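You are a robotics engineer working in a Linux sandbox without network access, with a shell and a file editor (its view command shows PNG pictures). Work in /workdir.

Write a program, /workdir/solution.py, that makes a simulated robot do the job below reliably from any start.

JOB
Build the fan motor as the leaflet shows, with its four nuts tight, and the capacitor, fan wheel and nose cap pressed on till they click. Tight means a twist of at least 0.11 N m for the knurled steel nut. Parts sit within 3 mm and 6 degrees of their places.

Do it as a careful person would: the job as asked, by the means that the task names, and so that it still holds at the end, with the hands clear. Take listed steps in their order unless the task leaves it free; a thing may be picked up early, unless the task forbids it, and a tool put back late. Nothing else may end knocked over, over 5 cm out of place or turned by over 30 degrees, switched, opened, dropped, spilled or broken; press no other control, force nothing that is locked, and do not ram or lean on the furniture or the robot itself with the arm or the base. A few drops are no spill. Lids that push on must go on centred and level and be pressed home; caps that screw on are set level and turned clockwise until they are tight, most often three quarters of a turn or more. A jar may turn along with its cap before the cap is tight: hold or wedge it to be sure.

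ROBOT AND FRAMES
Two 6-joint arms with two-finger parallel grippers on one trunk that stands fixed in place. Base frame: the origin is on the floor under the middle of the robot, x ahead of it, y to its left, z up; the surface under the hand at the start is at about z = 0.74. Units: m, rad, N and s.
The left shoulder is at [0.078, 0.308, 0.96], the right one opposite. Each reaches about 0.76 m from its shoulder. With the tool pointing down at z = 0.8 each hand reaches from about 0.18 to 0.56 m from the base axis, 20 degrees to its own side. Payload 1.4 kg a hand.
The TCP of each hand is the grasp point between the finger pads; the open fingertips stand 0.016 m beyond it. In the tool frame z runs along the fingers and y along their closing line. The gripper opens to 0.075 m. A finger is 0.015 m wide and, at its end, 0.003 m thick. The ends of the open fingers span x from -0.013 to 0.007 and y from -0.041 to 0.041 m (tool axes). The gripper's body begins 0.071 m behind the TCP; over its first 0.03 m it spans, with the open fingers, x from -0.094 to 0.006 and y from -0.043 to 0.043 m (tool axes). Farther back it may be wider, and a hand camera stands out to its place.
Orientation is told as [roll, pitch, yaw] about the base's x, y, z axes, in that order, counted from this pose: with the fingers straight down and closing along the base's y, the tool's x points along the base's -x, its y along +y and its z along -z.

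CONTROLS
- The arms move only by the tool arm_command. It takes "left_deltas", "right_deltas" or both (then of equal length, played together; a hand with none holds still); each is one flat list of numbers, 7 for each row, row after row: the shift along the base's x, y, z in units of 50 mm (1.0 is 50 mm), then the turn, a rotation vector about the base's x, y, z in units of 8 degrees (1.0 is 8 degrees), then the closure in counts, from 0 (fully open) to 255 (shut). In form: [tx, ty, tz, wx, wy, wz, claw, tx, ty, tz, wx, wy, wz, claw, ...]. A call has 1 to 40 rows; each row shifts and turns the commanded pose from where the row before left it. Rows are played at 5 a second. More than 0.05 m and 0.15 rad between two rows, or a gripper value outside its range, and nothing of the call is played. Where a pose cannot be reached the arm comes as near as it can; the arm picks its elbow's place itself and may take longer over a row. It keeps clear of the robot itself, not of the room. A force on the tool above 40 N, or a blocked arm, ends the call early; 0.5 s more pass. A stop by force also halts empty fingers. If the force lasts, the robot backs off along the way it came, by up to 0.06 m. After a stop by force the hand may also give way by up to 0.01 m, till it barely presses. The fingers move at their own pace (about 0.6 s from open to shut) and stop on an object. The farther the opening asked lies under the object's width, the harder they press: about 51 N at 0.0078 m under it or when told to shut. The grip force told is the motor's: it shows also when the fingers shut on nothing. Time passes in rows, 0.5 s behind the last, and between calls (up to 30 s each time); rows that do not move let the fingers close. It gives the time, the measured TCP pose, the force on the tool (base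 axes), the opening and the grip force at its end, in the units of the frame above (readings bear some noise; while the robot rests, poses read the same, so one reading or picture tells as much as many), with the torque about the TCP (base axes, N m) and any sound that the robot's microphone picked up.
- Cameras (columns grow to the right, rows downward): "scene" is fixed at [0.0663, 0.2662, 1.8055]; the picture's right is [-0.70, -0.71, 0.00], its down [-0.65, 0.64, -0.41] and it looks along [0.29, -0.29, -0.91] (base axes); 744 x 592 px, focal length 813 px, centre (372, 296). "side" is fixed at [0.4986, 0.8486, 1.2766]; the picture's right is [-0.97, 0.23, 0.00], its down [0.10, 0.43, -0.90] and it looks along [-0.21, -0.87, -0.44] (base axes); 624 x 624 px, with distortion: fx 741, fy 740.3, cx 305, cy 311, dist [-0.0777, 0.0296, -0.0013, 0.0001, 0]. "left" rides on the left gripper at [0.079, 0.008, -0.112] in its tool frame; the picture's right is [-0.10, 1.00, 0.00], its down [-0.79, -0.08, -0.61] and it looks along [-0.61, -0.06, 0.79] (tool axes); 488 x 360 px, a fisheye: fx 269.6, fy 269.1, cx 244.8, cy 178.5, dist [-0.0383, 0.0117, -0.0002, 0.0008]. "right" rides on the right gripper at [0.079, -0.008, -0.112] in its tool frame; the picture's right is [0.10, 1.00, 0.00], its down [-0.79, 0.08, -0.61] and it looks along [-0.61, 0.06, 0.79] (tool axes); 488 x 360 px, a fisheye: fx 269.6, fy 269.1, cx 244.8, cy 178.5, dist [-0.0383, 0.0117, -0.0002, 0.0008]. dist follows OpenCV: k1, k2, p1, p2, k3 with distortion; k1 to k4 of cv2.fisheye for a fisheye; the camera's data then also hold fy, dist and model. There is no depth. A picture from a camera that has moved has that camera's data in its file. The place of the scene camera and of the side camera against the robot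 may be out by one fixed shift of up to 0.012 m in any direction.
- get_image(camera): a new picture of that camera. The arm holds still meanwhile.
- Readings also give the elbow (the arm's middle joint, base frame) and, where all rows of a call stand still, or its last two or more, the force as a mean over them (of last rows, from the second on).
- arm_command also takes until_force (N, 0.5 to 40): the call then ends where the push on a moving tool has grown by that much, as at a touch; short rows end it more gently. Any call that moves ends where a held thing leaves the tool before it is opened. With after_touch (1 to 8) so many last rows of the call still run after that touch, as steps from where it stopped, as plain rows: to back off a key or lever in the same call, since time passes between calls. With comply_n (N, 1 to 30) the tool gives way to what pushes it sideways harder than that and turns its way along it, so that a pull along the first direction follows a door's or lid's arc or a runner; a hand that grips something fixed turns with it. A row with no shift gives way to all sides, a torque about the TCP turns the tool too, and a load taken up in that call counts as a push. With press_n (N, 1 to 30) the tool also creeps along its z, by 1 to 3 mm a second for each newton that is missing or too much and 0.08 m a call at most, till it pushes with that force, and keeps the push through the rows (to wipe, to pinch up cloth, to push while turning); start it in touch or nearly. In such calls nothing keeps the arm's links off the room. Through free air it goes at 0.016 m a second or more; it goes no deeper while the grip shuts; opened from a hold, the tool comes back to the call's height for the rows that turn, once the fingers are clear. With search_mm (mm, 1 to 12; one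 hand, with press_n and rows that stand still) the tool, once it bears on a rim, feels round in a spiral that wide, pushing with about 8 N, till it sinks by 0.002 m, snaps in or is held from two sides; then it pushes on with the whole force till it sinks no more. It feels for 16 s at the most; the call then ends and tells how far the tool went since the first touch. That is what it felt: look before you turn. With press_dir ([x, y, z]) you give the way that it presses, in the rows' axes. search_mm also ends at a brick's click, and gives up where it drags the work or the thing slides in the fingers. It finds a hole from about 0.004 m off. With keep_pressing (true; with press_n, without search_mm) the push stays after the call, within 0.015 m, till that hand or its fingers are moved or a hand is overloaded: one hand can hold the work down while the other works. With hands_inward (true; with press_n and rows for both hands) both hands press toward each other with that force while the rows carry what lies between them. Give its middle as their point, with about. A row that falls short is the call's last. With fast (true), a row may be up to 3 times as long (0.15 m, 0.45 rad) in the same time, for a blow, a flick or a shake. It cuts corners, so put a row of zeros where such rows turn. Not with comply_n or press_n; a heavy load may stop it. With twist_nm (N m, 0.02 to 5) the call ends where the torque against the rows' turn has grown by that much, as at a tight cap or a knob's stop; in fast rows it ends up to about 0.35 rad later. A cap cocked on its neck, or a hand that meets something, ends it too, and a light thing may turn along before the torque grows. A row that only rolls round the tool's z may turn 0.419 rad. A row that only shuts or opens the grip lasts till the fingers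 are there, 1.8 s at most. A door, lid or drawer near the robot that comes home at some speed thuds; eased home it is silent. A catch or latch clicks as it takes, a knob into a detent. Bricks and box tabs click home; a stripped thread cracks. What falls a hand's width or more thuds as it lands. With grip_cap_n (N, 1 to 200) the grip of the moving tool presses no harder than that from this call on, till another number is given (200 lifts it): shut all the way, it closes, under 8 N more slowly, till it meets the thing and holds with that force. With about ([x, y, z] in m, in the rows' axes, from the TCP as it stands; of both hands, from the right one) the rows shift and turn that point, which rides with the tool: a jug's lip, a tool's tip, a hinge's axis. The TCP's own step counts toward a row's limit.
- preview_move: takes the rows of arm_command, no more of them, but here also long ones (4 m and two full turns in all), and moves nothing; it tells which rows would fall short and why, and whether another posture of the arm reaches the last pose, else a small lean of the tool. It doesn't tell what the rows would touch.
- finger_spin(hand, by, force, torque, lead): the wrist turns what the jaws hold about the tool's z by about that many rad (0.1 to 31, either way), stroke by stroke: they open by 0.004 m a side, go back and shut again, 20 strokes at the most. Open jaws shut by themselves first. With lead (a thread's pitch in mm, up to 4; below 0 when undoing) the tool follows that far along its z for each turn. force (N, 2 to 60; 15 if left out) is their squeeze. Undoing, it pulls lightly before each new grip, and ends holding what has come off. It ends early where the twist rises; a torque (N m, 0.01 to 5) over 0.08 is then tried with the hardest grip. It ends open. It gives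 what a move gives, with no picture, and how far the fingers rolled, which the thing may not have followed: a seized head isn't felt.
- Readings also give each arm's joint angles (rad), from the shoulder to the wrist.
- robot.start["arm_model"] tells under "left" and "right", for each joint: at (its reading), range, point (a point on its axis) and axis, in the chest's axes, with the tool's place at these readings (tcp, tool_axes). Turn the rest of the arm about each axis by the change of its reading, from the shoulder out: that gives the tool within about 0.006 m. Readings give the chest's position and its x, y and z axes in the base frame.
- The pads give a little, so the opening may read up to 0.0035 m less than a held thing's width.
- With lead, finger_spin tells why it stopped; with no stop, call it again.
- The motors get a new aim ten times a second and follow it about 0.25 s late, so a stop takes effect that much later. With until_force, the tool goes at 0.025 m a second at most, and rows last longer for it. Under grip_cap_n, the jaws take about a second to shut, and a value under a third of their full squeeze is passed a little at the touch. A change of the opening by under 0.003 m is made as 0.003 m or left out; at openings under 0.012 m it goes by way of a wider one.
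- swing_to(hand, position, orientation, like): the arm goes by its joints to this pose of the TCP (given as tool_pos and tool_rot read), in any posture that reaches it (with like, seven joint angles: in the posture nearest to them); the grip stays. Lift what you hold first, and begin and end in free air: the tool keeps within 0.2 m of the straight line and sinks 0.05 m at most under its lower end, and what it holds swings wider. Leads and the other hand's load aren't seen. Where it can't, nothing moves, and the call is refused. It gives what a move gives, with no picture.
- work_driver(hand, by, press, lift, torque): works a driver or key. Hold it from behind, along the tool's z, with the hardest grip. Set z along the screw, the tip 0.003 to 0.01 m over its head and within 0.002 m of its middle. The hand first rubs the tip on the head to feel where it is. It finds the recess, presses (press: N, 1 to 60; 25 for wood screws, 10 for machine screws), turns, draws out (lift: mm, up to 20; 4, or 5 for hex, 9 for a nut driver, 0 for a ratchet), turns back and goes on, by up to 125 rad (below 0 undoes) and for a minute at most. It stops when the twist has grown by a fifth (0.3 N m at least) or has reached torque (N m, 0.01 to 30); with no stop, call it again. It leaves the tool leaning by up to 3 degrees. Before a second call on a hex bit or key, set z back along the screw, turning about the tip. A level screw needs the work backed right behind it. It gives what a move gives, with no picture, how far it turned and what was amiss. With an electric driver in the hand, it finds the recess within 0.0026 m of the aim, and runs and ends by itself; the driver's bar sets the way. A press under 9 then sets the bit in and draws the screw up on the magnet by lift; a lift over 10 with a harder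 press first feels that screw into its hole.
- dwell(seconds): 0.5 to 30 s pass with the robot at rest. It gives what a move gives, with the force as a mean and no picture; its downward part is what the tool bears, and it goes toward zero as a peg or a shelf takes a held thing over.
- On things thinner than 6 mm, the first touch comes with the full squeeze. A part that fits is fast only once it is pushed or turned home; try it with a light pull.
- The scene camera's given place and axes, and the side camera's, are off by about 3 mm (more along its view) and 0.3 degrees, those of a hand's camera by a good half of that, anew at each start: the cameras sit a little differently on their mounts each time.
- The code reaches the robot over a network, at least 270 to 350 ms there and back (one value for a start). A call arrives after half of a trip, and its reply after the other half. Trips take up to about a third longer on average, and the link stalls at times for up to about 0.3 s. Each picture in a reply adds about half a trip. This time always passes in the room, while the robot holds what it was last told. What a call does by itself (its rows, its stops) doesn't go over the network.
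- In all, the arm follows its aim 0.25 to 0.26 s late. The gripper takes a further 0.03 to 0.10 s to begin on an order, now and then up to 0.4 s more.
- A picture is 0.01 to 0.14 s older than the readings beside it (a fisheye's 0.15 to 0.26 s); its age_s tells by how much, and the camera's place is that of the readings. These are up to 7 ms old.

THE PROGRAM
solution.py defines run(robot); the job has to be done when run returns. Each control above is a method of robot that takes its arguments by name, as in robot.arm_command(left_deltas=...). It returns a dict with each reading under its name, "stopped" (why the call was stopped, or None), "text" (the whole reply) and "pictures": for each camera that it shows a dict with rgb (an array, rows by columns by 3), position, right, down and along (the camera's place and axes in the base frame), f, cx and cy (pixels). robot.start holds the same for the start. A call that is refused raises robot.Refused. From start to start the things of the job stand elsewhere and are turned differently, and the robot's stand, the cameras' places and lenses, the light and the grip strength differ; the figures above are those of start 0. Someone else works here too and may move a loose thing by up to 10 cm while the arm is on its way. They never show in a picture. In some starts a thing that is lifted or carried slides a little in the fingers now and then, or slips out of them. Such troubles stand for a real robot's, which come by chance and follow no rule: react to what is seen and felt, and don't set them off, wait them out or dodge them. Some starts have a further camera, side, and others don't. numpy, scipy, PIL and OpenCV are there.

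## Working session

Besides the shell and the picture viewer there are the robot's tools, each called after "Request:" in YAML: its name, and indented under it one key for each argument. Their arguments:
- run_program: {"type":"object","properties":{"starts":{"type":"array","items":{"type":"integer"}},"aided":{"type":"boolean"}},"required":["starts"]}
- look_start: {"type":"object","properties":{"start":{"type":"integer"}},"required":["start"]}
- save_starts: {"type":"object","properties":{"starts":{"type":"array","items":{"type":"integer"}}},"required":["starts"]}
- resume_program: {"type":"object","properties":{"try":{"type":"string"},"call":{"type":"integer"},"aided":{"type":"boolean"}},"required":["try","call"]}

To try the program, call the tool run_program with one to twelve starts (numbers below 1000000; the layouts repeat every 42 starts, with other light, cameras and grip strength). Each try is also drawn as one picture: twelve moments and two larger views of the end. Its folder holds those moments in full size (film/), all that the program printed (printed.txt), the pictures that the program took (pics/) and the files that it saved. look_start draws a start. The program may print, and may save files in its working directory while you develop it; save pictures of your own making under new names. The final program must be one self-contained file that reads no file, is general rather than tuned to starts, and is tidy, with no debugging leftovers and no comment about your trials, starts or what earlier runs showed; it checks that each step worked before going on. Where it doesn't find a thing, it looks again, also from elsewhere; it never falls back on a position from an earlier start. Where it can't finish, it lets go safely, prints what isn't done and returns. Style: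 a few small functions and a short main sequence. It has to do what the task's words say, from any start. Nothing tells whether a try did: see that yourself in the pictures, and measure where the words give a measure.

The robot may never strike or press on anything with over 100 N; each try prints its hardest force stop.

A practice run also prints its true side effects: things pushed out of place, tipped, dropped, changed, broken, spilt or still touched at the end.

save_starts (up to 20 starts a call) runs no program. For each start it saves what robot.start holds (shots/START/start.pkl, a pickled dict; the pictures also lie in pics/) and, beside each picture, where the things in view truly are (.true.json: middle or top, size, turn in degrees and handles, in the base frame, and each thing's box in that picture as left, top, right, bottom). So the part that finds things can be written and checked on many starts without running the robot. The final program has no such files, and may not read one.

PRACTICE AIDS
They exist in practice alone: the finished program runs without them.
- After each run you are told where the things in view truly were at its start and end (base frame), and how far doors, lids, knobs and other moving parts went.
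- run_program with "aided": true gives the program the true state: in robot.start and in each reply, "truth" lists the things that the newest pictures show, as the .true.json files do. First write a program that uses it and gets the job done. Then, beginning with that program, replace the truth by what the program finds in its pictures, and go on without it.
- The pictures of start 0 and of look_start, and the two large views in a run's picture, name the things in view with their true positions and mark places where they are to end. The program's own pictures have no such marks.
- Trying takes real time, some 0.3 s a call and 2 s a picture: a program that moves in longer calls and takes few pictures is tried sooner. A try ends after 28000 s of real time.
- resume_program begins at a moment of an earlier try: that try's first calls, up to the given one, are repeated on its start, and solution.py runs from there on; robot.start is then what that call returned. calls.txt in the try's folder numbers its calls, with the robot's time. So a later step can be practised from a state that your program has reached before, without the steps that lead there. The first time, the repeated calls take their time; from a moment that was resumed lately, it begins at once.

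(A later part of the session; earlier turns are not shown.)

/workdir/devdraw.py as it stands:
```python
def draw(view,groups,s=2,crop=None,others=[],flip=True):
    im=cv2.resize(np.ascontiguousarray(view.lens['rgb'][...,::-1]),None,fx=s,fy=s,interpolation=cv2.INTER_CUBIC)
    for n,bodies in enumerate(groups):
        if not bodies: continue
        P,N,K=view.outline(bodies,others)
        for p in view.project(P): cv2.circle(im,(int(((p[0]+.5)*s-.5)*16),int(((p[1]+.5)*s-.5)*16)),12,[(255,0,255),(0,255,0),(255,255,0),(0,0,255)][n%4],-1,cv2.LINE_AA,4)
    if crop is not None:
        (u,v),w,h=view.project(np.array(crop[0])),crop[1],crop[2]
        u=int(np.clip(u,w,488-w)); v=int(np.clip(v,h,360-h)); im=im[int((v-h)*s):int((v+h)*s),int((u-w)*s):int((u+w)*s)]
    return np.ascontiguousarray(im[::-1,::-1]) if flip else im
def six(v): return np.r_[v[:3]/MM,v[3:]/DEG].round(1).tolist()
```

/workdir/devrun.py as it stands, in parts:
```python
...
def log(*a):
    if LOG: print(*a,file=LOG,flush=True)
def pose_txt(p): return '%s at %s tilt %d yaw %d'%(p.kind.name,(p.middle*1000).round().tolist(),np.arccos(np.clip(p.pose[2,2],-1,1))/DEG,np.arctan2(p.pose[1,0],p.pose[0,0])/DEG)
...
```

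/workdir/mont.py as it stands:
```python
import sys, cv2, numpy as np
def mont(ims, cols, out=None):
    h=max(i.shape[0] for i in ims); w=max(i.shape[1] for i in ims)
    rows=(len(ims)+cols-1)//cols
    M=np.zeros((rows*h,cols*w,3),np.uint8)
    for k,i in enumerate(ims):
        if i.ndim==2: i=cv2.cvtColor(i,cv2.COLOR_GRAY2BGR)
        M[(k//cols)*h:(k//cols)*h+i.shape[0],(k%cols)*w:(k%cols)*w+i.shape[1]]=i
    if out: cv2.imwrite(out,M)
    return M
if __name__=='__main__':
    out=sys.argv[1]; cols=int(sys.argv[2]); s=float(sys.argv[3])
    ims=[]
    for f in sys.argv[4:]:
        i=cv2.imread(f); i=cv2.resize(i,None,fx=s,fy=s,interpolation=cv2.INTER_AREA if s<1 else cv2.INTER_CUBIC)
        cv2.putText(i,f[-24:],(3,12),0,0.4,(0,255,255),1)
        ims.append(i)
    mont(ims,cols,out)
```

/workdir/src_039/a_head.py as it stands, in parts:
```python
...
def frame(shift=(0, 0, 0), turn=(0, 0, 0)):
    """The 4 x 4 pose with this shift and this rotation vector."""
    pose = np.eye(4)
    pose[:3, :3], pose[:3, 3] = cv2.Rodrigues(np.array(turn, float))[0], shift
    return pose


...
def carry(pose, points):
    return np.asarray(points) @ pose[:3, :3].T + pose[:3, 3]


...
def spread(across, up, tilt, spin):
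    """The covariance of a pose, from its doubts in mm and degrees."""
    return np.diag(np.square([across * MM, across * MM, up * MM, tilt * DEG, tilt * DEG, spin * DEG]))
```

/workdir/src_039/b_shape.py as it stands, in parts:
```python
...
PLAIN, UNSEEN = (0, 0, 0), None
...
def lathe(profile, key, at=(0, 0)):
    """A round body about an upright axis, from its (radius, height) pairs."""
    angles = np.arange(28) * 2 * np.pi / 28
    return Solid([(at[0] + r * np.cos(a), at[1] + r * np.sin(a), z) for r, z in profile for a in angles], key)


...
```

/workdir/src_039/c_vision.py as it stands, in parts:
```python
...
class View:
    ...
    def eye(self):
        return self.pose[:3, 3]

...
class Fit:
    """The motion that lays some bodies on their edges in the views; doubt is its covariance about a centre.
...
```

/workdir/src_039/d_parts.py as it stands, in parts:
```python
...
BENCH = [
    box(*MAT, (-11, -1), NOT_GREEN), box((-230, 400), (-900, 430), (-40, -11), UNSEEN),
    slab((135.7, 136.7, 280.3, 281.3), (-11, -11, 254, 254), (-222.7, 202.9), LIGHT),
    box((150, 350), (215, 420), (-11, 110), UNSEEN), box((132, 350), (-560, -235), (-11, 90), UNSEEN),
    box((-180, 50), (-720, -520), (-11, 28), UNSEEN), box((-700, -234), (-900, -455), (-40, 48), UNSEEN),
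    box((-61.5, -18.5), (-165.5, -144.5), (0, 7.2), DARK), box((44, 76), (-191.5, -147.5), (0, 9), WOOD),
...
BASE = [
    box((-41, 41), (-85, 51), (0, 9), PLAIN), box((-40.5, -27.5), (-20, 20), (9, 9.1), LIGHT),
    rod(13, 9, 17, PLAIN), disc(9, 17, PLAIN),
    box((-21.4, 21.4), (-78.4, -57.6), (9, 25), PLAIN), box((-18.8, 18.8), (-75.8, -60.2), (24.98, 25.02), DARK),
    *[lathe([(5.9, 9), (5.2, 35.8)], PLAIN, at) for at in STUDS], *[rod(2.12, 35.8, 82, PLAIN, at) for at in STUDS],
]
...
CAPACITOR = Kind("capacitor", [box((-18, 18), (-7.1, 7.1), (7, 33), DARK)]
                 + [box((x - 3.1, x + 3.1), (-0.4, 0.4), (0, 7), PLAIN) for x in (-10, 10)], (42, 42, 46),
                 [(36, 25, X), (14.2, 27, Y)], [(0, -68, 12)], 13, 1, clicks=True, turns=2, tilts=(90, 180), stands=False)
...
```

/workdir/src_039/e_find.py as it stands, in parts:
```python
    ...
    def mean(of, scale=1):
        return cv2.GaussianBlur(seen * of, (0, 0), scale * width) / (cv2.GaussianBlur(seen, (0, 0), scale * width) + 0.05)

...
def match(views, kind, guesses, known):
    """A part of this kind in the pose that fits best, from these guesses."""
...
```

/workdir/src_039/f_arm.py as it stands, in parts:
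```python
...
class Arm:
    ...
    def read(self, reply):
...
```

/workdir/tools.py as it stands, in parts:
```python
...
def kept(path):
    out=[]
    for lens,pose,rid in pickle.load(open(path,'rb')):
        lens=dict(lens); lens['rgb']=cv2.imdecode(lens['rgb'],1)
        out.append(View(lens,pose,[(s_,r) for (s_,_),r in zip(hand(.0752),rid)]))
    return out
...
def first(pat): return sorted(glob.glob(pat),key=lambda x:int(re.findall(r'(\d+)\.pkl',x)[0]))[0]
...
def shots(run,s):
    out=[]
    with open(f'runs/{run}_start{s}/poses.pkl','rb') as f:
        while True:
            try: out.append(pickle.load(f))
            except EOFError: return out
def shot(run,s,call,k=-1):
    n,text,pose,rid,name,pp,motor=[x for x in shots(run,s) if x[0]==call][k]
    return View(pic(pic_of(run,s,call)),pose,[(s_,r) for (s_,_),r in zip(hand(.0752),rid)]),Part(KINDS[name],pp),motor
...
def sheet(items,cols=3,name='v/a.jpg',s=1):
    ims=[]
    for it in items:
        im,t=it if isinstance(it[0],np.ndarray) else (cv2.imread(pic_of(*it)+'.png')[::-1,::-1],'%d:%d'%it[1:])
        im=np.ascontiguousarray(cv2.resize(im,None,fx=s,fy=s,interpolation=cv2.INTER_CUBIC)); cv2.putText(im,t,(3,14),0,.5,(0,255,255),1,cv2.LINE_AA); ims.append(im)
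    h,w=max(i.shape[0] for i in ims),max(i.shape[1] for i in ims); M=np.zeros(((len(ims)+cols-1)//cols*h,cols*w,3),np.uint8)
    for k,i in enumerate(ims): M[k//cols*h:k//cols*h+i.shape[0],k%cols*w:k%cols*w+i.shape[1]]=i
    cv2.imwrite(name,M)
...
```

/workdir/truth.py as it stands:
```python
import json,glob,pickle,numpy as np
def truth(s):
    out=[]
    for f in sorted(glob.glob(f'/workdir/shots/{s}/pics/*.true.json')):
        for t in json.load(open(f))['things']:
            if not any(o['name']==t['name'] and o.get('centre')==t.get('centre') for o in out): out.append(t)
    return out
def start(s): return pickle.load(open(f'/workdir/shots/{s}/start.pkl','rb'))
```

```bash
cd /workdir && awk '/===== 01cap/{f=1} /===== 02/{f=0} f' runs/039_start698054/log.txt | grep -E "press |eased|HEARD|TROUBLE|MOVE|hover|seated" | cut -c1-170 | awk 'NR<32 || NR>75'; echo;  awk '/===== 16cap/{f=1} f' runs/039_start698054/log.txt | grep -E "press (1[258]|2|3.)|eased|HEARD|TROUBLE|MOVE|hover|seated" | cut -c1-170 | tail -52
```

```text
MOVE mat 20.8 capacitor at [-173.0, -132.0, 7.0] tilt 90 yaw 96 right head 6 lean -20 q [0.4, 1.0, -0.2, 1.1, 0.1, 0.3] -> right head 90 lean -19 q [0.8, 1.1, -0.4, 1.1, 
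TROUBLE the capacitor lies in another way call 58
MOVE hand 12.6 capacitor at [-173.0, -131.0, 7.0] tilt 89 yaw 97 left head 7 lean 30 q [-1.1, 1.1, -0.6, 0.9, 0.5, -1.1] -> left head 59 lean -59 q [-0.4, 0.6, 0.2, 0.9, 
MOVE seat 4.7 capacitor at [-224.0, 10.0, 145.0] tilt 3 yaw 149 right head -30 lean 20 q [0.9, 0.4, -0.0, 1.1, -0.4, 1.5] -> right head 0 lean 16 q [0.5, 1.0, -0.6, 0.8, 
  hover [0. 0.] [0.2, 0.1, 15.6, -0.0, 0.3, 0.0]
  press 3 [0.2, -0.1, -1.4, 0.1, -0.3, 0.0] [7.6 4.6 6.2] False
  press 6 [-0.5, -0.2, -2.4, -0.1, -0.0, 0.1] [-1.4 -0.2  6.8] False
  press 9 [-0.7, -0.2, -2.7, -0.1, 0.1, 0.1] [2.3 1.6 8.3] False
  press 12 [-1.2, -0.4, -3.9, -0.1, -0.0, 0.1] [ 4.1  2.1 13.3] False
  press 15 [-1.5, -1.2, -4.7, -0.2, 0.2, 0.1] [ 2.5  2.6 15.6] False
  press 18 [-2.0, -0.5, -5.3, -0.3, 0.2, 0.3] [ 2.2  1.  19. ] False
  press 21 [-2.9, -1.6, -6.3, -0.3, 0.5, 0.2] [-2.1 -0.9 21. ] False
  press 24 [-4.4, -2.0, -7.7, -0.6, 0.8, 0.2] [-1.9 -0.1 22.2] False
  eased [0.3, -0.5, -0.8, -0.2, 0.0, 0.1] [-9.8 -4.4  0.2] False
  hover [-1.  0.] [-0.6, 1.1, 9.3, 0.1, 0.1, 0.2]
  press 3 [-1.4, 0.4, 3.8, 0.5, 0.4, 0.1] [ 4.9  2.9 16. ] False
  press 6 [-2.1, 0.6, 2.6, 0.3, 0.4, 0.0] [-4.8 -1.6 15.6] False
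  press 9 [-2.1, 0.3, 2.3, 0.3, 0.3, 0.1] [ 1.9  1.6 19.8] False
  press 12 [-2.1, 0.3, 1.5, 0.3, 0.5, 0.1] [ 0.6  0.4 22.3] False
  eased [-0.9, 0.8, 4.1, 0.3, 0.1, 0.0] [ 4.6  2.3 11.6] False
  hover [1. 0.] [0.1, -0.1, 7.8, 0.1, -0.1, -0.2]
  press 3 [-0.4, -0.6, -1.3, -0.1, 0.2, -0.1] [6.1 3.2 5.2] False
  press 6 [-0.6, -0.7, -2.5, -0.1, 0.4, -0.1] [5.4 2.3 9. ] False
  press 9 [-0.9, -1.3, -3.0, -0.2, 0.3, -0.1] [ 4.2  2.1 11.5] False
  press 12 [-1.2, -1.3, -4.2, -0.2, 0.7, -0.1] [-8.1 -3.4 12.5] False
  press 15 [-1.6, -1.1, -4.7, -0.2, 0.7, -0.0] [ 2.4  2.  16.6] False
  press 18 [-2.0, -1.5, -5.5, -0.4, 0.5, -0.0] [ 2.6  1.5 18.2] False
  press 21 [-3.3, -2.5, -7.1, -0.5, 0.9, 0.0] [-1.4  0.  20.9] False
  press 24 [-5.3, -1.8, -8.5, -0.6, 1.0, 0.2] [ 1.3  0.5 24.4] False
  eased [0.6, -0.3, -1.5, -0.3, 0.0, -0.0] [-8.7 -4.8 -0.2] False
  hover [0. 0.] [-0.5, -0.6, 8.7, -0.3, 0.0, -0.1]
  press 18 [-3.2, -1.4, -5.5, -0.3, 0.8, 0.0] [-5.4 -0.9 18.1] False
  press 21 [-3.8, -1.7, -6.2, -0.3, 1.0, -0.0] [-1.2  0.4 22.7] False
  eased [-0.5, -0.3, -1.1, -0.1, 0.4, -0.0] [4.3 2.8 2.1] False
TROUBLE the capacitor does not go in call 222
MOVE mat 27.4 capacitor at [-132.0, -81.0, 13.0] tilt 179 yaw -31 right head 58 lean 35 q [0.5, 0.5, 0.6, -0.1, 0.3, -0.4] -> right head -45 lean -35 q [0.0, 1.0, -0.1, 1
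MOVE hand 13.0 capacitor at [-149.0, -181.0, 7.0] tilt 90 yaw -134 left head -44 lean 30 q [-1.0, 1.1, -0.6, 0.6, 0.1, -0.2] -> left head 75 lean -60 q [-0.4, 0.7, 0.2, 0
MOVE seat 4.3 capacitor at [-169.0, 10.0, 148.0] tilt 8 yaw -15 right head -15 lean 10 q [0.8, 0.6, -0.3, 1.1, -0.2, 1.1] -> right head 0 lean 18 q [0.5, 1.0, -0.5, 0.7, 
  hover [0. 0.] [0.3, -0.1, 16.8, 0.0, -0.1, 0.0]
  press 3 [-0.6, -0.2, 1.9, 0.1, -0.1, -0.1] [4.3 2.  8.8] False
  press 6 [-1.3, -0.1, 0.4, 0.0, 0.1, 0.0] [-6.  -3.8  8.9] False
  HEARD snap call 308
  press 9 [-1.1, -0.1, -2.1, 0.0, 0.2, -0.1] [ 1.5  1.2 11.7] True
  eased [-0.3, 1.1, 0.5, -0.1, 0.1, 0.0] [8.2 3.4 2.2] True
  seated q 0.92 n 35 lift -0.1 [-0.0, 0.1, -0.1, 0.1, -0.1, -0.5]

  press 21 [-2.9, -2.3, -4.4, -0.4, 0.7, -0.3] [-1.4  0.4 22.9] False
  eased [1.3, 0.6, 4.1, 0.2, -0.3, -0.3] [-9.7 -6.8 -0.7] False
  hover [0. 0.] [0.4, 0.4, 8.6, -0.1, 0.0, 0.1]
  press 3 [3.3, 1.5, 2.5, 0.4, -1.1, 0.2] [-0.3 -0.4  3.8] False
  press 12 [2.2, 1.6, -0.6, 0.3, -0.9, 0.1] [ 4.   2.7 13.1] False
  press 15 [2.3, 1.3, -1.7, 0.3, -0.7, 0.1] [ 2.4  1.7 14.5] False
  press 18 [2.3, 1.6, -2.9, 0.2, -0.6, 0.2] [ 0.5  1.2 17.1] False
  press 21 [1.3, 1.2, -5.5, 0.1, -0.5, 0.2] [-0.5  0.5 17.6] False
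  press 24 [1.4, 1.8, -6.5, 0.0, -0.1, 0.2] [ 3.1  1.4 20.8] False
  press 27 [1.0, 2.7, -7.5, 0.1, -0.2, 0.4] [ 3.9  2.  23.5] False
  eased [3.8, 3.8, 3.8, 0.8, -1.4, 0.3] [-0.9 -0.4 -1. ] False
  hover [0.  0.8] [0.5, -0.0, 5.8, -0.1, 0.0, 0.1]
  press 3 [0.1, -1.1, 3.4, 0.5, 0.1, -0.2] [-2.9 -2.9  3.5] False
  press 12 [-0.4, -0.6, 0.5, 0.4, 0.1, -0.2] [ 2.7  0.9 14.8] False
  press 15 [-1.4, -0.8, -0.5, 0.2, 0.4, -0.2] [ 0.3 -0.9 17.1] False
  press 18 [-2.0, -1.3, -2.4, 0.1, 0.5, -0.2] [-0.6 -1.2 19.7] False
  press 21 [-2.6, -2.4, -4.2, 0.0, 0.9, -0.2] [-3.8 -1.9 21.3] False
  press 24 [-3.1, -2.1, -5.4, 0.0, 0.9, -0.2] [-0.6 -0.6 25. ] False
  eased [3.2, 1.3, 4.8, 0.7, -0.3, -0.3] [6.8 3.3 4.3] False
  hover [ 0.  -0.8] [0.5, -0.3, 9.2, -0.2, -0.3, -0.1]
  press 3 [1.0, 1.3, 3.5, 0.4, -0.9, 0.1] [6.  3.1 8.7] False
  press 12 [0.4, -0.1, 0.3, 0.1, -0.3, -0.0] [-5.1 -3.8 13.2] False
  press 15 [-0.6, -0.1, -0.4, 0.1, -0.3, -0.0] [ 0.3  0.3 17.8] False
  press 18 [-1.4, -1.2, -2.6, -0.0, 0.1, -0.1] [-0.5 -0.5 20.7] False
  press 21 [-2.7, -0.7, -4.0, -0.4, 0.7, -0.1] [-3.8 -2.  21.7] False
  press 24 [-3.1, -1.3, -5.7, -0.4, 0.8, -0.1] [-4.7 -3.6 23. ] False
  eased [3.1, 1.8, 4.4, 0.7, -1.1, -0.2] [-5.5 -4.2  0.9] False
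  hover [-2.  0.] [-0.3, 0.7, 9.2, 0.0, 0.0, -0.0]
  press 3 [1.5, 0.8, 2.5, 0.4, -0.6, -0.1] [-3.2 -1.1  3.9] False
  press 12 [0.8, 0.2, -0.3, -0.0, 0.0, -0.1] [-5.5 -3.6 13.1] False
  press 15 [0.1, -0.2, -1.1, 0.0, -0.0, -0.1] [ 1.8  1.1 17.2] False
  press 18 [-0.4, -0.4, -3.0, 0.0, 0.3, -0.0] [-1.2 -1.3 19.1] False
  press 21 [-1.4, -1.1, -4.7, -0.3, 0.9, -0.1] [-3.8 -1.5 20.5] False
  press 24 [-1.8, -1.0, -6.7, -0.3, 0.8, -0.0] [-3.9 -2.6 24.1] False
  eased [2.5, 2.3, 4.1, 0.8, -0.9, 0.1] [ 0.  -0.1  3.4] False
  hover [2. 0.] [-0.6, -0.7, 6.4, -0.1, 0.2, 0.2]
  press 3 [3.7, 2.8, 2.5, 0.6, -1.0, -0.2] [6.9 3.5 5.3] False
  press 12 [3.1, 2.6, -1.1, 0.2, -0.4, -0.4] [ 3.3  1.4 11.7] False
  press 15 [3.0, 1.5, -2.4, 0.5, -0.6, -0.6] [-3.9 -2.7 11.9] False
  press 18 [2.9, 2.3, -2.9, 0.2, -0.3, -0.5] [ 1.5  0.5 15.2] False
  press 21 [1.6, 1.6, -5.9, 0.2, -0.2, -0.5] [ 0.6  0.9 18.1] False
  press 24 [1.5, 1.7, -7.1, 0.0, -0.1, -0.5] [-1.3 -0.7 18.5] False
  press 27 [2.2, 1.6, -7.8, 0.2, 0.1, -0.4] [-0.6  0.7 20.4] False
  press 30 [2.2, 2.2, -10.2, 0.1, 0.2, -0.3] [ 0.6  2.  23.8] False
  eased [3.2, 3.4, 3.3, 0.5, -0.6, -0.3] [-7.5 -4.5 -2.5] False
TROUBLE the nose cap does not go in call 1362
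MOVE seat 4.4 nose cap at [-128.0, -394.0, 13.0] tilt 0 yaw 0 right head 0 lean 30 q [-0.3, 0.4, 0.8, -0.1, 0.1, -0.3] -> right head -1 lean 29 q [0.6, 0.9, -0.7, 0.9, -0
  hover [0. 0.] [-0.1, -0.5, 8.1, -0.0, -0.0, -0.3]
  press 3 [-0.7, -0.0, 1.8, 0.0, -0.0, -0.1] [-7.6 -5.4  4.6] False
  HEARD snap call 1399
  eased [-0.8, -0.1, 2.4, -0.2, 0.2, -0.1] [4.6 4.6 5.5] True
  seated q 0.76 n 43 lift 0.3 [-0.0, 0.0, 0.3, -0.1, 0.0, -0.1]
```

```bash
cd /workdir && python3 - <<'E'
import glob,re,collections
out=collections.defaultdict(list)
for f in sorted(glob.glob('runs/03[7-9]_start*/log.txt')):
    L=open(f).read().split('\n'); step=''; n=0
    for i,l in enumerate(L):
        if l.startswith('====='): step=l[8:]; n=0
        if l.startswith('  hover'): n+=1
        if 'HEARD snap' in l:
            nx=L[i+1]; pv=[x for x in L[i-3:i] if x.startswith('  press')]
            fz=lambda x: re.findall(r'\[([^\]]*)\]',x)[-1].split()[-1]
            out[step].append('%s#%d %s(%s<%s)'%(f.split('start')[1].split('/')[0],n,' '.join(nx.split()[:2]).replace('press ','p'),fz(nx),fz(pv[-1]) if pv else ''))
for k,v in out.items(): print(k,'; '.join(v))
E
```

```text
capacitor 59#1 p12(13.4<13.1); 62#1 p10(12.7<12.2); 63#1 p10(13.2<14.9); 64#2 p10(20.<18.); 65#1 p6(13.5<13.6); 66#1 p4(11.4<11.); 69#3 p14(10.5<13.9); 71#2 p14(11.9<12.7); 75#1 p6(11.9<11.7); 79#1 p6(10.6<12.); 81#1 p8(13.3<14.4); 102#1 p12(10.3<13.3); 103#1 p18(17.9<20.7); 109#2 p9(9.7<10.2); 112#1 p9(9.8<9.); 114#1 p9(13.5<13.2); 115#1 p9(10.<11.9); 116#1 p9(12.2<14.); 119#1 p9(9.9<9.4); 120#1 p9(12.4<13.2); 91#1 p6(8.6<11.8); 99#1 p12(12.7<13.3); 20134#1 p9(13.4<10.1); 451293#1 p12(15.<12.9); 522695#1 p9(11.<12.3); 645944#1 p9(9.2<11.5); 698054#9 p9(11.7<8.9); 719322#1 p6(9.5<11.3); 729160#1 p9(10.8<13.4); 79859#1 p9(12.6<12.4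); 807383#1 p9(13.5<10.4); 853462#1 p9(12.1<10.2); 8913#1 p9(10.5<12.3)
wheel 62#1 p18(21.7<19.8); 63#1 p26(25.<22.6); 64#1 p18(22.8<22.5); 66#1 p12(16.7<15.9); 69#2 look q(0.0<26.5); 71#1 p32(26.1<24.9); 79#1 p12(22.1<19.3); 102#1 p18(20.5<17.3); 103#1 p21(20.6<19.1); 115#1 p27(18.5<18.9); 116#1 p18(20.3<17.6); 120#2 p33(22.2<21.2); 91#1 p6(21.7<19.4); 99#4 p24(20.7<20.1); 20134#1 p18(22.<18.3); 451293#1 p24(20.6<19.5); 522695#1 p21(22.3<19.); 645944#1 p18(21.3<16.8); 698054#1 p21(19.9<18.5); 719322#1 p18(18.4<19.1); 729160#1 p18(20.6<19.7); 79859#2 p18(19.7<15.3); 807383#1 p21(19.9<19.3); 853462#1 p18(22.1<19.3); 8913#1 p21(21.<18.1); 943862#1 p15(19.8<17.6)
cap 62#1 p6(11.4<10.2); 64#1 p8(7.4<10.); 66#1 p2(8.2<); 79#1 p4(11.1<8.6); 102#1 p6(7.4<8.); 103#1 p9(9.1<8.6); 115#1 p9(7.4<3.8); 116#1 p3(9.<); 120#1 p6(11.3<4.5); 91#1 p9(10.6<9.7); 99#1 p9(12.2<10.8); 20134#1 p3(10.2<); 451293#1 p6(3.5<2.2); 522695#1 p9(12.5<9.8); 645944#1 p9(9.6<4.9); 698054#9 p6(11.5<4.6); 719322#1 p6(8.<7.4); 729160#1 p9(9.3<6.1); 79859#1 p6(9.7<4.6); 807383#1 p9(12.3<8.9); 853462#1 p6(6.<9.9); 8913#9 p6(10.1<2.5); 943862#1 p3(7.4<)
```

```bash
cd /workdir && cat > t98.py <<'E'
exec(open('dev.py').read())
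S=[x[0] for x in shots('039',698054) if x[4]=='nose cap']; print(S)
items=[]
for n in S[:6]+S[-9:]:
    v,p,m=shot('039',698054,n)
    items.append((draw(v,[],4,(p.middle,30,30)),'%d'%n)); items.append((draw(v,[[p.body]],4,(p.middle,30,30)),''))
sheet(items,6)
E
python3 t98.py
```

```text
[1196, 1198, 1201, 1204, 1206, 1209, 1227, 1230, 1247, 1249, 1265, 1268, 1284, 1287, 1305, 1308, 1326, 1328, 1342, 1345, 1367, 1376, 1376, 1379, 1381, 1384, 1387, 1389, 1392, 1404]
```

View /workdir/v/a.jpg

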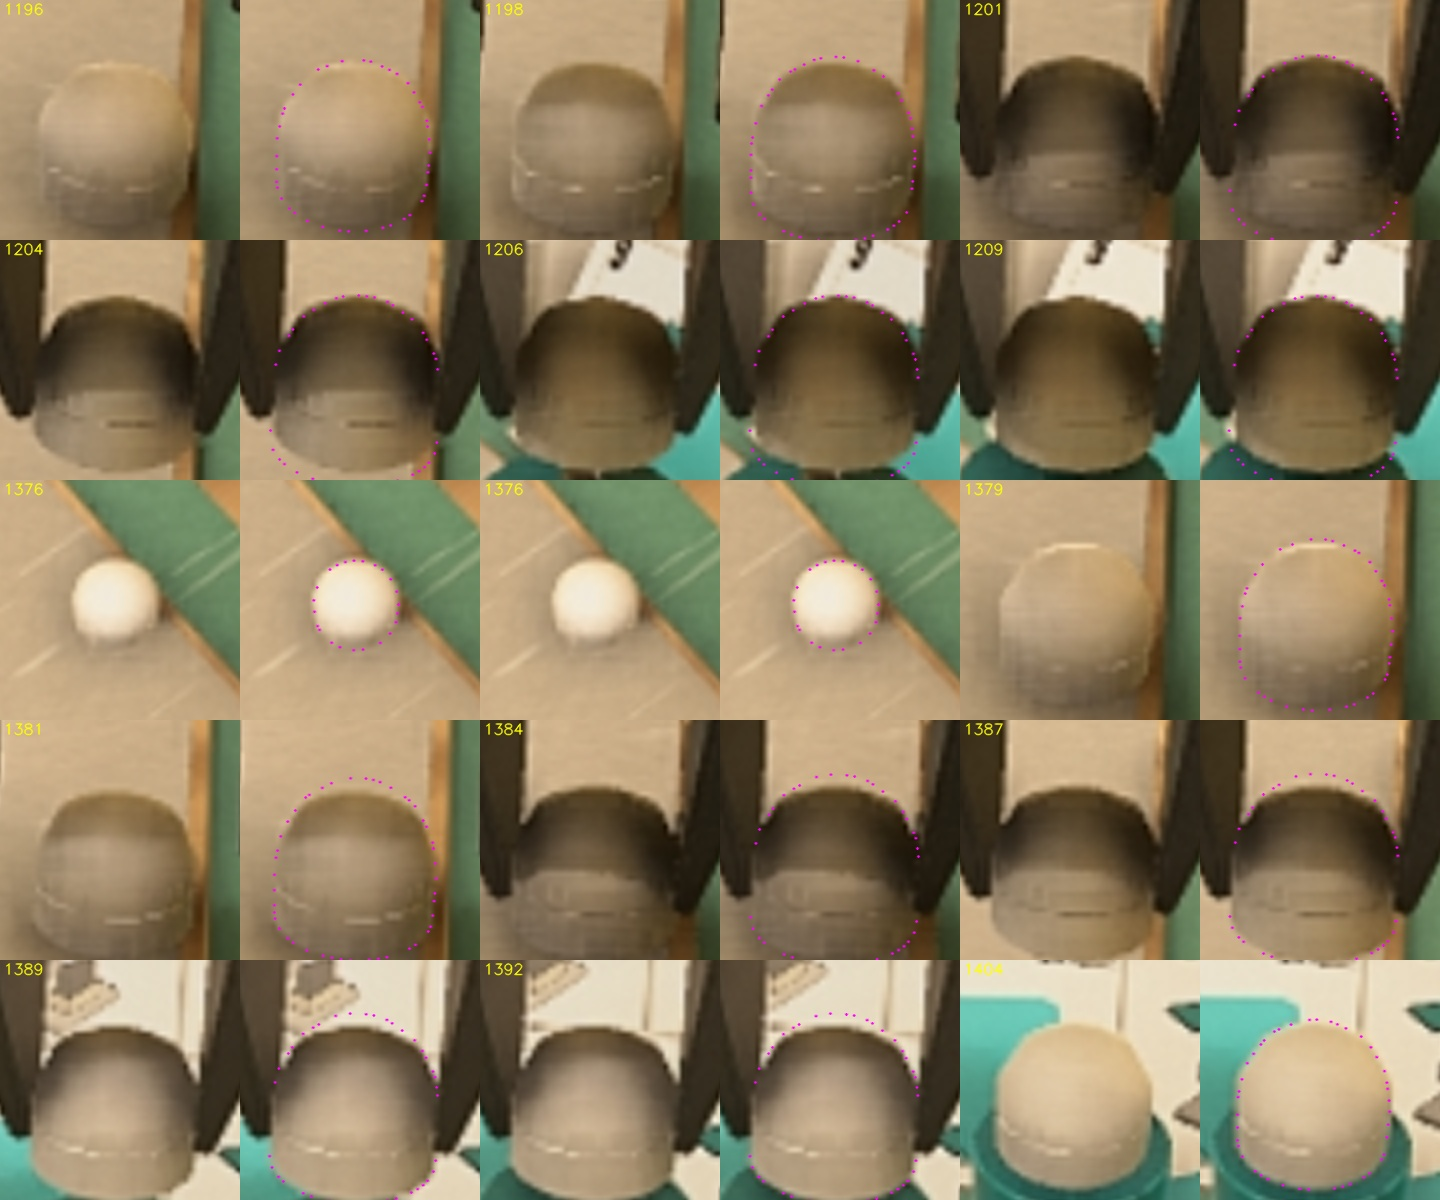

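```bash
cd /workdir && cat > t99.py <<'E'
exec(open('dev.py').read())
data=[]
for run,s in [('039',s) for s in (943862,79859,853462,8913,645944,20134,522695,451293,698054,719322,729160)]+[('038',s) for s in (102,103,115,116,120)]:
    S=[x for x in shots(run,s) if x[4]=='nose cap']
    for x in S[-7:]:
        v,p,m=shot(run,s,x[0]); data.append((v,p.pose,x[1].startswith('seat')))
print(len(data))
def score(prof):
    solids=[lathe(prof,PLAIN)]
    q=np.array([Fit([v],[(solids,pose)],spread(1,1,.3,.3),carry(pose,.01*Z),[],100).quality for v,pose,_ in data])
    return q.reshape(-1,7).mean(0).round(2),q.mean().round(3)
print('now',score([(11.8, 0), (11.8, 8), (10.9, 13), (8.6, 17.3), (5, 20.3), (1, 21.5)]))
for r in (11.5,11.9):
  for c,H in ((8,21.5),(8,20.5),(8,19.5),(8,18.5),(7,19),(9,20)):
    prof=[(r,0)]+[(r*np.cos(a),c+(H-c)*np.sin(a)) for a in np.radians([0,22,44,65,86])]
    print(r,c,H,score(prof),flush=True)
E
cat > t100.py <<'E'
exec(open('dev.py').read())
cases=[(r,int(s)) for r,s in (re.match(r'runs/(\d+)_start(\d+)',f).groups() for f in sorted(glob.glob('runs/03[5-9]_start*'))) if glob.glob(f'runs/{r}_start{s}/views_*.pkl') and glob.glob(f'runs/{r}_start{s}/ck_survey*.pkl')]
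guesses=[(frame((x,-.155,.002)),spread(2,1,2,5)) for x in np.arange(-.055,-.024,.005)]
for r,s in cases:
    vs=kept(first(f'runs/{r}_start{s}/views_*.pkl')); known=[(BENCH,np.eye(4)),(BASE,np.eye(4))]
    a=match(vs,CAPACITOR,guesses[3:4],known); b=match(vs,CAPACITOR,guesses,known)
    print(r,s%42,'ON' if s%42 in (4,10,12,15,25,26,30,35,38,41) else '  ','%.2f %.2f'%(a.quality,b.quality),pose_txt(b) if b.quality>.3 else '',flush=True)
E
(timeout 500 python3 t99.py > o1.txt 2>&1 &) ; timeout 500 python3 t100.py | sort -k4 | awk '{print}' | sort -t' ' -k3,3 | tail -70; sleep 1; cat o1.txt
```

```text
035 0    0.35 0.36 capacitor at [-44.0, -158.0, 22.0] tilt 5 yaw 0
035 1    0.21 0.23 
035 16    0.35 0.38 capacitor at [-45.0, -159.0, 20.0] tilt 2 yaw 0
035 18    0.26 0.26 
035 31    0.17 0.26 
035 36    0.17 0.25 
035 40    0.19 0.22 
035 7    0.27 0.28 
036 1    0.29 0.29 
036 16    0.27 0.28 
036 18    0.27 0.27 
036 31    0.30 0.30 
036 32    0.24 0.30 
036 36    0.26 0.36 capacitor at [-46.0, -160.0, 19.0] tilt 4 yaw 0
036 7    0.32 0.32 capacitor at [-43.0, -158.0, 22.0] tilt 2 yaw 0
037 14    0.16 0.22 
037 17    0.14 0.22 
037 20    0.25 0.34 capacitor at [-50.0, -159.0, 22.0] tilt 5 yaw 0
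037 21    0.20 0.27 
037 22    0.37 0.38 capacitor at [-45.0, -161.0, 21.0] tilt 2 yaw 0
037 23    0.26 0.36 capacitor at [-45.0, -161.0, 20.0] tilt 3 yaw 0
037 24    0.21 0.29 
037 27    0.16 0.23 
037 29    0.24 0.24 
037 33    0.24 0.32 capacitor at [-34.0, -162.0, 20.0] tilt 3 yaw 0
037 37    0.22 0.30 
037 39    0.23 0.23 
038 18    0.26 0.26 
038 19    0.14 0.23 
038 28    0.17 0.23 
038 31    0.28 0.34 capacitor at [-49.0, -161.0, 21.0] tilt 2 yaw 1
038 32    0.25 0.31 capacitor at [-45.0, -158.0, 22.0] tilt 1 yaw 0
038 36    0.25 0.36 capacitor at [-46.0, -160.0, 19.0] tilt 4 yaw 0
038 40    0.30 0.33 capacitor at [-44.0, -161.0, 20.0] tilt 1 yaw 0
038 7    0.32 0.32 capacitor at [-43.0, -158.0, 22.0] tilt 2 yaw 0
039 14    0.16 0.24 
039 16    0.33 0.40 capacitor at [-45.0, -161.0, 20.0] tilt 2 yaw 0
039 17    0.15 0.21 
039 17    0.17 0.25 
039 22    0.24 0.37 capacitor at [-45.0, -161.0, 21.0] tilt 2 yaw 0
039 3    0.18 0.24 
039 40    0.37 0.28 
039 5    0.18 0.28 
039 9    0.24 0.31 capacitor at [-46.0, -149.0, 21.0] tilt 0 yaw 0
035 25 ON 0.57 0.57 capacitor at [-40.0, -155.0, 22.0] tilt 0 yaw 0
035 30 ON 0.50 0.51 capacitor at [-39.0, -154.0, 20.0] tilt 0 yaw 0
036 15 ON 0.57 0.57 capacitor at [-40.0, -155.0, 21.0] tilt 1 yaw 0
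036 25 ON 0.60 0.60 capacitor at [-40.0, -155.0, 22.0] tilt 0 yaw 0
036 30 ON 0.55 0.55 capacitor at [-40.0, -154.0, 22.0] tilt 1 yaw 0
038 15 ON 0.54 0.55 capacitor at [-40.0, -155.0, 21.0] tilt 1 yaw -1
038 25 ON 0.66 0.66 capacitor at [-40.0, -155.0, 22.0] tilt 0 yaw 0
038 30 ON 0.60 0.60 capacitor at [-40.0, -155.0, 22.0] tilt 2 yaw 0
038 35 ON 0.60 0.60 capacitor at [-40.0, -155.0, 21.0] tilt 0 yaw 0
039 26 ON 0.47 0.47 capacitor at [-40.0, -155.0, 22.0] tilt 0 yaw 0
039 30 ON 0.56 0.56 capacitor at [-40.0, -155.0, 22.0] tilt 2 yaw 0
039 38 ON 0.24 0.48 capacitor at [-53.0, -153.0, 22.0] tilt 2 yaw 0
112
now (array([0.65, 0.57, 0.48, 0.64, 0.71, 0.73, 0.78]), np.float64(0.651))
11.5 8 21.5 (array([0.56, 0.52, 0.49, 0.62, 0.69, 0.7 , 0.65]), np.float64(0.604))
11.5 8 20.5 (array([0.53, 0.52, 0.51, 0.64, 0.73, 0.73, 0.56]), np.float64(0.605))
11.5 8 19.5 (array([0.48, 0.49, 0.54, 0.6 , 0.66, 0.63, 0.43]), np.float64(0.547))
11.5 8 18.5 (array([0.43, 0.43, 0.48, 0.49, 0.51, 0.52, 0.41]), np.float64(0.467))
11.5 7 19 (array([0.42, 0.43, 0.49, 0.49, 0.5 , 0.51, 0.42]), np.float64(0.467))
11.5 9 20 (array([0.55, 0.54, 0.57, 0.68, 0.76, 0.76, 0.58]), np.float64(0.634))
11.9 8 21.5 (array([0.66, 0.58, 0.46, 0.62, 0.69, 0.72, 0.82]), np.float64(0.649))
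11.9 8 20.5 (array([0.68, 0.62, 0.53, 0.72, 0.81, 0.82, 0.82]), np.float64(0.713))
11.9 8 19.5 (array([0.64, 0.59, 0.59, 0.72, 0.79, 0.78, 0.71]), np.float64(0.69))
11.9 8 18.5 (array([0.56, 0.53, 0.55, 0.6 , 0.6 , 0.6 , 0.6 ]), np.float64(0.578))
11.9 7 19 (array([0.56, 0.54, 0.56, 0.63, 0.65, 0.62, 0.57]), np.float64(0.59))
11.9 9 20 (array([0.68, 0.61, 0.56, 0.73, 0.82, 0.84, 0.82]), np.float64(0.723))
```

```bash
cd /workdir && python3 - <<'E'
s=open('t99.py').read()
s=s[:s.index("print('now'")]+'''
for r in (float(sys.argv[1]),):
  for c,H in ((8,20),(8.5,20.3),(9,20),(9,20.5),(10,20),(10,20.5),(11,20)):
    prof=[(r,0)]+[(r*np.cos(a),c+(H-c)*np.sin(a)) for a in np.radians([0,22,44,65,86])]
    print(r,c,H,score(prof),np.round(prof,1).tolist(),flush=True)
'''
open('t99.py','w').write(s)
E
(python3 t99.py 11.85 > o1.txt 2>&1 &) ; python3 t99.py 12.1; sleep 3; cat o1.txt; sed -n 1,82p src/b_shape.py; cat src/a_head.py
```

```text
112
12.1 8 20 (array([0.68, 0.61, 0.54, 0.72, 0.81, 0.83, 0.85]), np.float64(0.724)) [[12.1, 0.0], [12.1, 8.0], [11.2, 12.5], [8.7, 16.3], [5.1, 18.9], [0.8, 20.0]]
12.1 8.5 20.3 (array([0.68, 0.61, 0.52, 0.69, 0.79, 0.82, 0.88]), np.float64(0.712)) [[12.1, 0.0], [12.1, 8.5], [11.2, 12.9], [8.7, 16.7], [5.1, 19.2], [0.8, 20.3]]
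12.1 9 20 (array([0.67, 0.6 , 0.53, 0.7 , 0.79, 0.82, 0.87]), np.float64(0.712)) [[12.1, 0.0], [12.1, 9.0], [11.2, 13.1], [8.7, 16.6], [5.1, 19.0], [0.8, 20.0]]
12.1 9 20.5 (array([0.67, 0.59, 0.48, 0.64, 0.73, 0.77, 0.87]), np.float64(0.68)) [[12.1, 0.0], [12.1, 9.0], [11.2, 13.3], [8.7, 17.0], [5.1, 19.4], [0.8, 20.5]]
12.1 10 20 (array([0.64, 0.58, 0.5 , 0.65, 0.75, 0.78, 0.86]), np.float64(0.678)) [[12.1, 0.0], [12.1, 10.0], [11.2, 13.7], [8.7, 16.9], [5.1, 19.1], [0.8, 20.0]]
12.1 10 20.5 (array([0.62, 0.56, 0.47, 0.59, 0.66, 0.72, 0.84]), np.float64(0.637)) [[12.1, 0.0], [12.1, 10.0], [11.2, 13.9], [8.7, 17.3], [5.1, 19.5], [0.8, 20.5]]
12.1 11 20 (array([0.59, 0.53, 0.46, 0.59, 0.67, 0.72, 0.81]), np.float64(0.625)) [[12.1, 0.0], [12.1, 11.0], [11.2, 14.4], [8.7, 17.3], [5.1, 19.2], [0.8, 20.0]]
112
11.85 8 20 (array([0.65, 0.6 , 0.56, 0.73, 0.81, 0.81, 0.75]), np.float64(0.702)) [[11.8, 0.0], [11.8, 8.0], [11.0, 12.5], [8.5, 16.3], [5.0, 18.9], [0.8, 20.0]]
11.85 8.5 20.3 (array([0.68, 0.62, 0.55, 0.72, 0.82, 0.83, 0.81]), np.float64(0.718)) [[11.8, 0.0], [11.8, 8.5], [11.0, 12.9], [8.5, 16.7], [5.0, 19.2], [0.8, 20.3]]
11.85 9 20 (array([0.67, 0.61, 0.57, 0.73, 0.83, 0.83, 0.8 ]), np.float64(0.72)) [[11.8, 0.0], [11.8, 9.0], [11.0, 13.1], [8.5, 16.6], [5.0, 19.0], [0.8, 20.0]]
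11.85 9 20.5 (array([0.68, 0.61, 0.52, 0.7 , 0.81, 0.83, 0.83]), np.float64(0.711)) [[11.8, 0.0], [11.8, 9.0], [11.0, 13.3], [8.5, 17.0], [5.0, 19.4], [0.8, 20.5]]
11.85 10 20 (array([0.67, 0.6 , 0.55, 0.7 , 0.8 , 0.83, 0.82]), np.float64(0.711)) [[11.8, 0.0], [11.8, 10.0], [11.0, 13.7], [8.5, 16.9], [5.0, 19.1], [0.8, 20.0]]
11.85 10 20.5 (array([0.67, 0.6 , 0.51, 0.65, 0.75, 0.78, 0.83]), np.float64(0.686)) [[11.8, 0.0], [11.8, 10.0], [11.0, 13.9], [8.5, 17.3], [5.0, 19.5], [0.8, 20.5]]
11.85 11 20 (array([0.65, 0.58, 0.51, 0.66, 0.75, 0.78, 0.81]), np.float64(0.674)) [[11.8, 0.0], [11.8, 11.0], [11.0, 14.4], [8.5, 17.3], [5.0, 19.2], [0.8, 20.0]]
# ---------------------------------------------------------------- shapes

PLAIN, UNSEEN = (0, 0, 0), None
DARK, LIGHT = (-0.33, -0.33, -0.33), (0.33, 0.33, 0.33)
WOOD, NOT_GREEN, RED, TEAL = (1, 0, -1), (1, -1, 0), (1, -0.5, -0.5), (-1, 0.5, 0.5)


class Solid:
    """A convex body with sample points along its edges.

    key is the way in which its colour differs from what surrounds it, so that only its outline is
    sought; with PLAIN any edge counts, with UNSEEN none.
    """

    def __init__(self, corners, key):
        self.corners, self.key = np.array(corners, float) * MM, key
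        hull = ConvexHull(self.corners)
        self.planes = hull.equations[np.unique(hull.equations.round(5), axis=0, return_index=True)[1]]
        self.centre = self.corners.mean(0)
        self.radius = np.linalg.norm(self.corners - self.centre, axis=1).max()
        rows = []
        for face, (corner, others) in enumerate(zip(hull.simplices, hull.neighbors)):
            for k, other in enumerate(others):
                normals = hull.equations[[face, other], :3]
                if face < other and normals[0] @ normals[1] < 0.9999:
                    a, b = self.corners[np.delete(corner, k)]
                    count = int(np.ceil(size(b - a) / (1.5 * MM if size(b - a) < 0.2 else 4 * MM)))
                    along = (np.arange(count)[:, None] + 0.5) / count
                    rows.append(np.c_[a + along * (b - a), np.tile(np.r_[(b - a) / count, normals.ravel()], (count, 1))])
        self.edges = np.vstack(rows).reshape(-1, 4, 3)  # point, step along the edge, normals of both faces
        self.volume, self.bulky = hull.volume, hull.volume / hull.area > 0.1 * MM
        cell = (4 if self.radius < 0.06 else 10) * MM
        spaced = np.unique((self.edges[:, 0] / cell).round(), axis=0, return_index=True)[1]
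        self.points = np.vstack([self.edges[spaced, 0], self.corners[:8]])

    def hides(self, pose, eye, rays):
        """Which of these rays from the eye end behind or in this body."""
        normals = self.planes[:, :3] @ pose[:3, :3].T
        slope = normals @ rays.T + 1e-12
        meet = -(normals @ (eye - pose[:3, 3]) + self.planes[:, 3] + 0.03 * MM)[:, None] / slope
        return np.where(slope < 0, meet, 0).max(0, initial=0) < np.where(slope > 0, meet, 1).min(0, initial=1)


def box(xs, ys, zs, key):
    return Solid(list(itertools.product(xs, ys, zs)), key)


def lathe(profile, key, at=(0, 0)):
    """A round body about an upright axis, from its (radius, height) pairs."""
    angles = np.arange(28) * 2 * np.pi / 28
    return Solid([(at[0] + r * np.cos(a), at[1] + r * np.sin(a), z) for r, z in profile for a in angles], key)


def rod(radius, low, high, key, at=(0, 0)):
    return lathe([(radius, low), (radius, high)], key, at)


def disc(radius, height, key, at=(0, 0)):
    """The mouth of a hole."""
    return rod(radius, height - 0.02, height + 0.02, key, at)


def moved(motion, bodies):
    return [(solids, motion @ pose) for solids, pose in bodies]


def hidden(bodies, eye, points):
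    """Which points are hidden by the bodies, each a list of solids with its pose."""
    out, rays = np.zeros(len(points), bool), points - eye
    placed = [(solid, pose) for solids, pose in bodies for solid in solids]
    if not placed:
        return out
    centres = np.vstack([carry(pose, [solid.centre for solid in solids]) for solids, pose in bodies]) - eye
    along, squares = centres @ rays.T, (rays * rays).sum(1)
    reach = np.clip(along / squares, 0, 1)
    near = reach * (2 * along - reach * squares) > ((centres ** 2).sum(1) - [s.radius ** 2 for s, _ in placed])[:, None]
    for k in np.flatnonzero(near.any(1)):
        solid, pose = placed[k]
        out[near[k]] |= solid.hides(pose, eye, rays[near[k]])
    return out


"""Builds the fan motor of the leaflet with two arms, guided by their hand cameras.

All places are in the bench frame: its origin lies on the mat under the motor's shaft, x points
away from the robot, y to its left, z up. Sizes of parts are written in mm, all else is in m and rad.
"""
import functools
import itertools
from collections import namedtuple
from contextlib import suppress

import cv2
import numpy as np
from scipy.spatial import ConvexHull
from scipy.spatial.distance import cdist
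from scipy.spatial.transform import Rotation

MM, DEG = 1e-3, np.pi / 180
X, Y, Z = np.eye(3)
RANDOM = np.random.default_rng(0)


class Trouble(Exception):
    """A step did not work."""


class Lost(Trouble):
    """A part is nowhere to be seen."""


# ---------------------------------------------------------------- poses

def frame(shift=(0, 0, 0), turn=(0, 0, 0)):
    """The 4 x 4 pose with this shift and this rotation vector."""
    pose = np.eye(4)
    pose[:3, :3], pose[:3, 3] = cv2.Rodrigues(np.array(turn, float))[0], shift
    return pose


inv = np.linalg.inv


def carry(pose, points):
    return np.asarray(points) @ pose[:3, :3].T + pose[:3, 3]


def rotvec(pose):
    return Rotation.from_matrix(pose[:3, :3]).as_rotvec()


def twist(step, centre):
    """The motion that turns by step[3:] about a centre and shifts by step[:3]."""
    return frame(centre + step[:3], step[3:]) @ frame(-centre)


def raised(poses, height):
    return frame(Z * height) @ poses


def gap_between(goal, pose):
    """The shift and the turn that take pose to goal."""
    return np.r_[goal[:3, 3] - pose[:3, 3], rotvec(goal @ inv(pose))]


def skew(v):
    return np.cross(np.eye(3), v)


def unit(v):
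    return v / (np.linalg.norm(v, axis=-1, keepdims=True) + 1e-12)


def size(v):
    return float(np.linalg.norm(v))


def spread(across, up, tilt, spin):
    """The covariance of a pose, from its doubts in mm and degrees."""
    return np.diag(np.square([across * MM, across * MM, up * MM, tilt * DEG, tilt * DEG, spin * DEG]))
```

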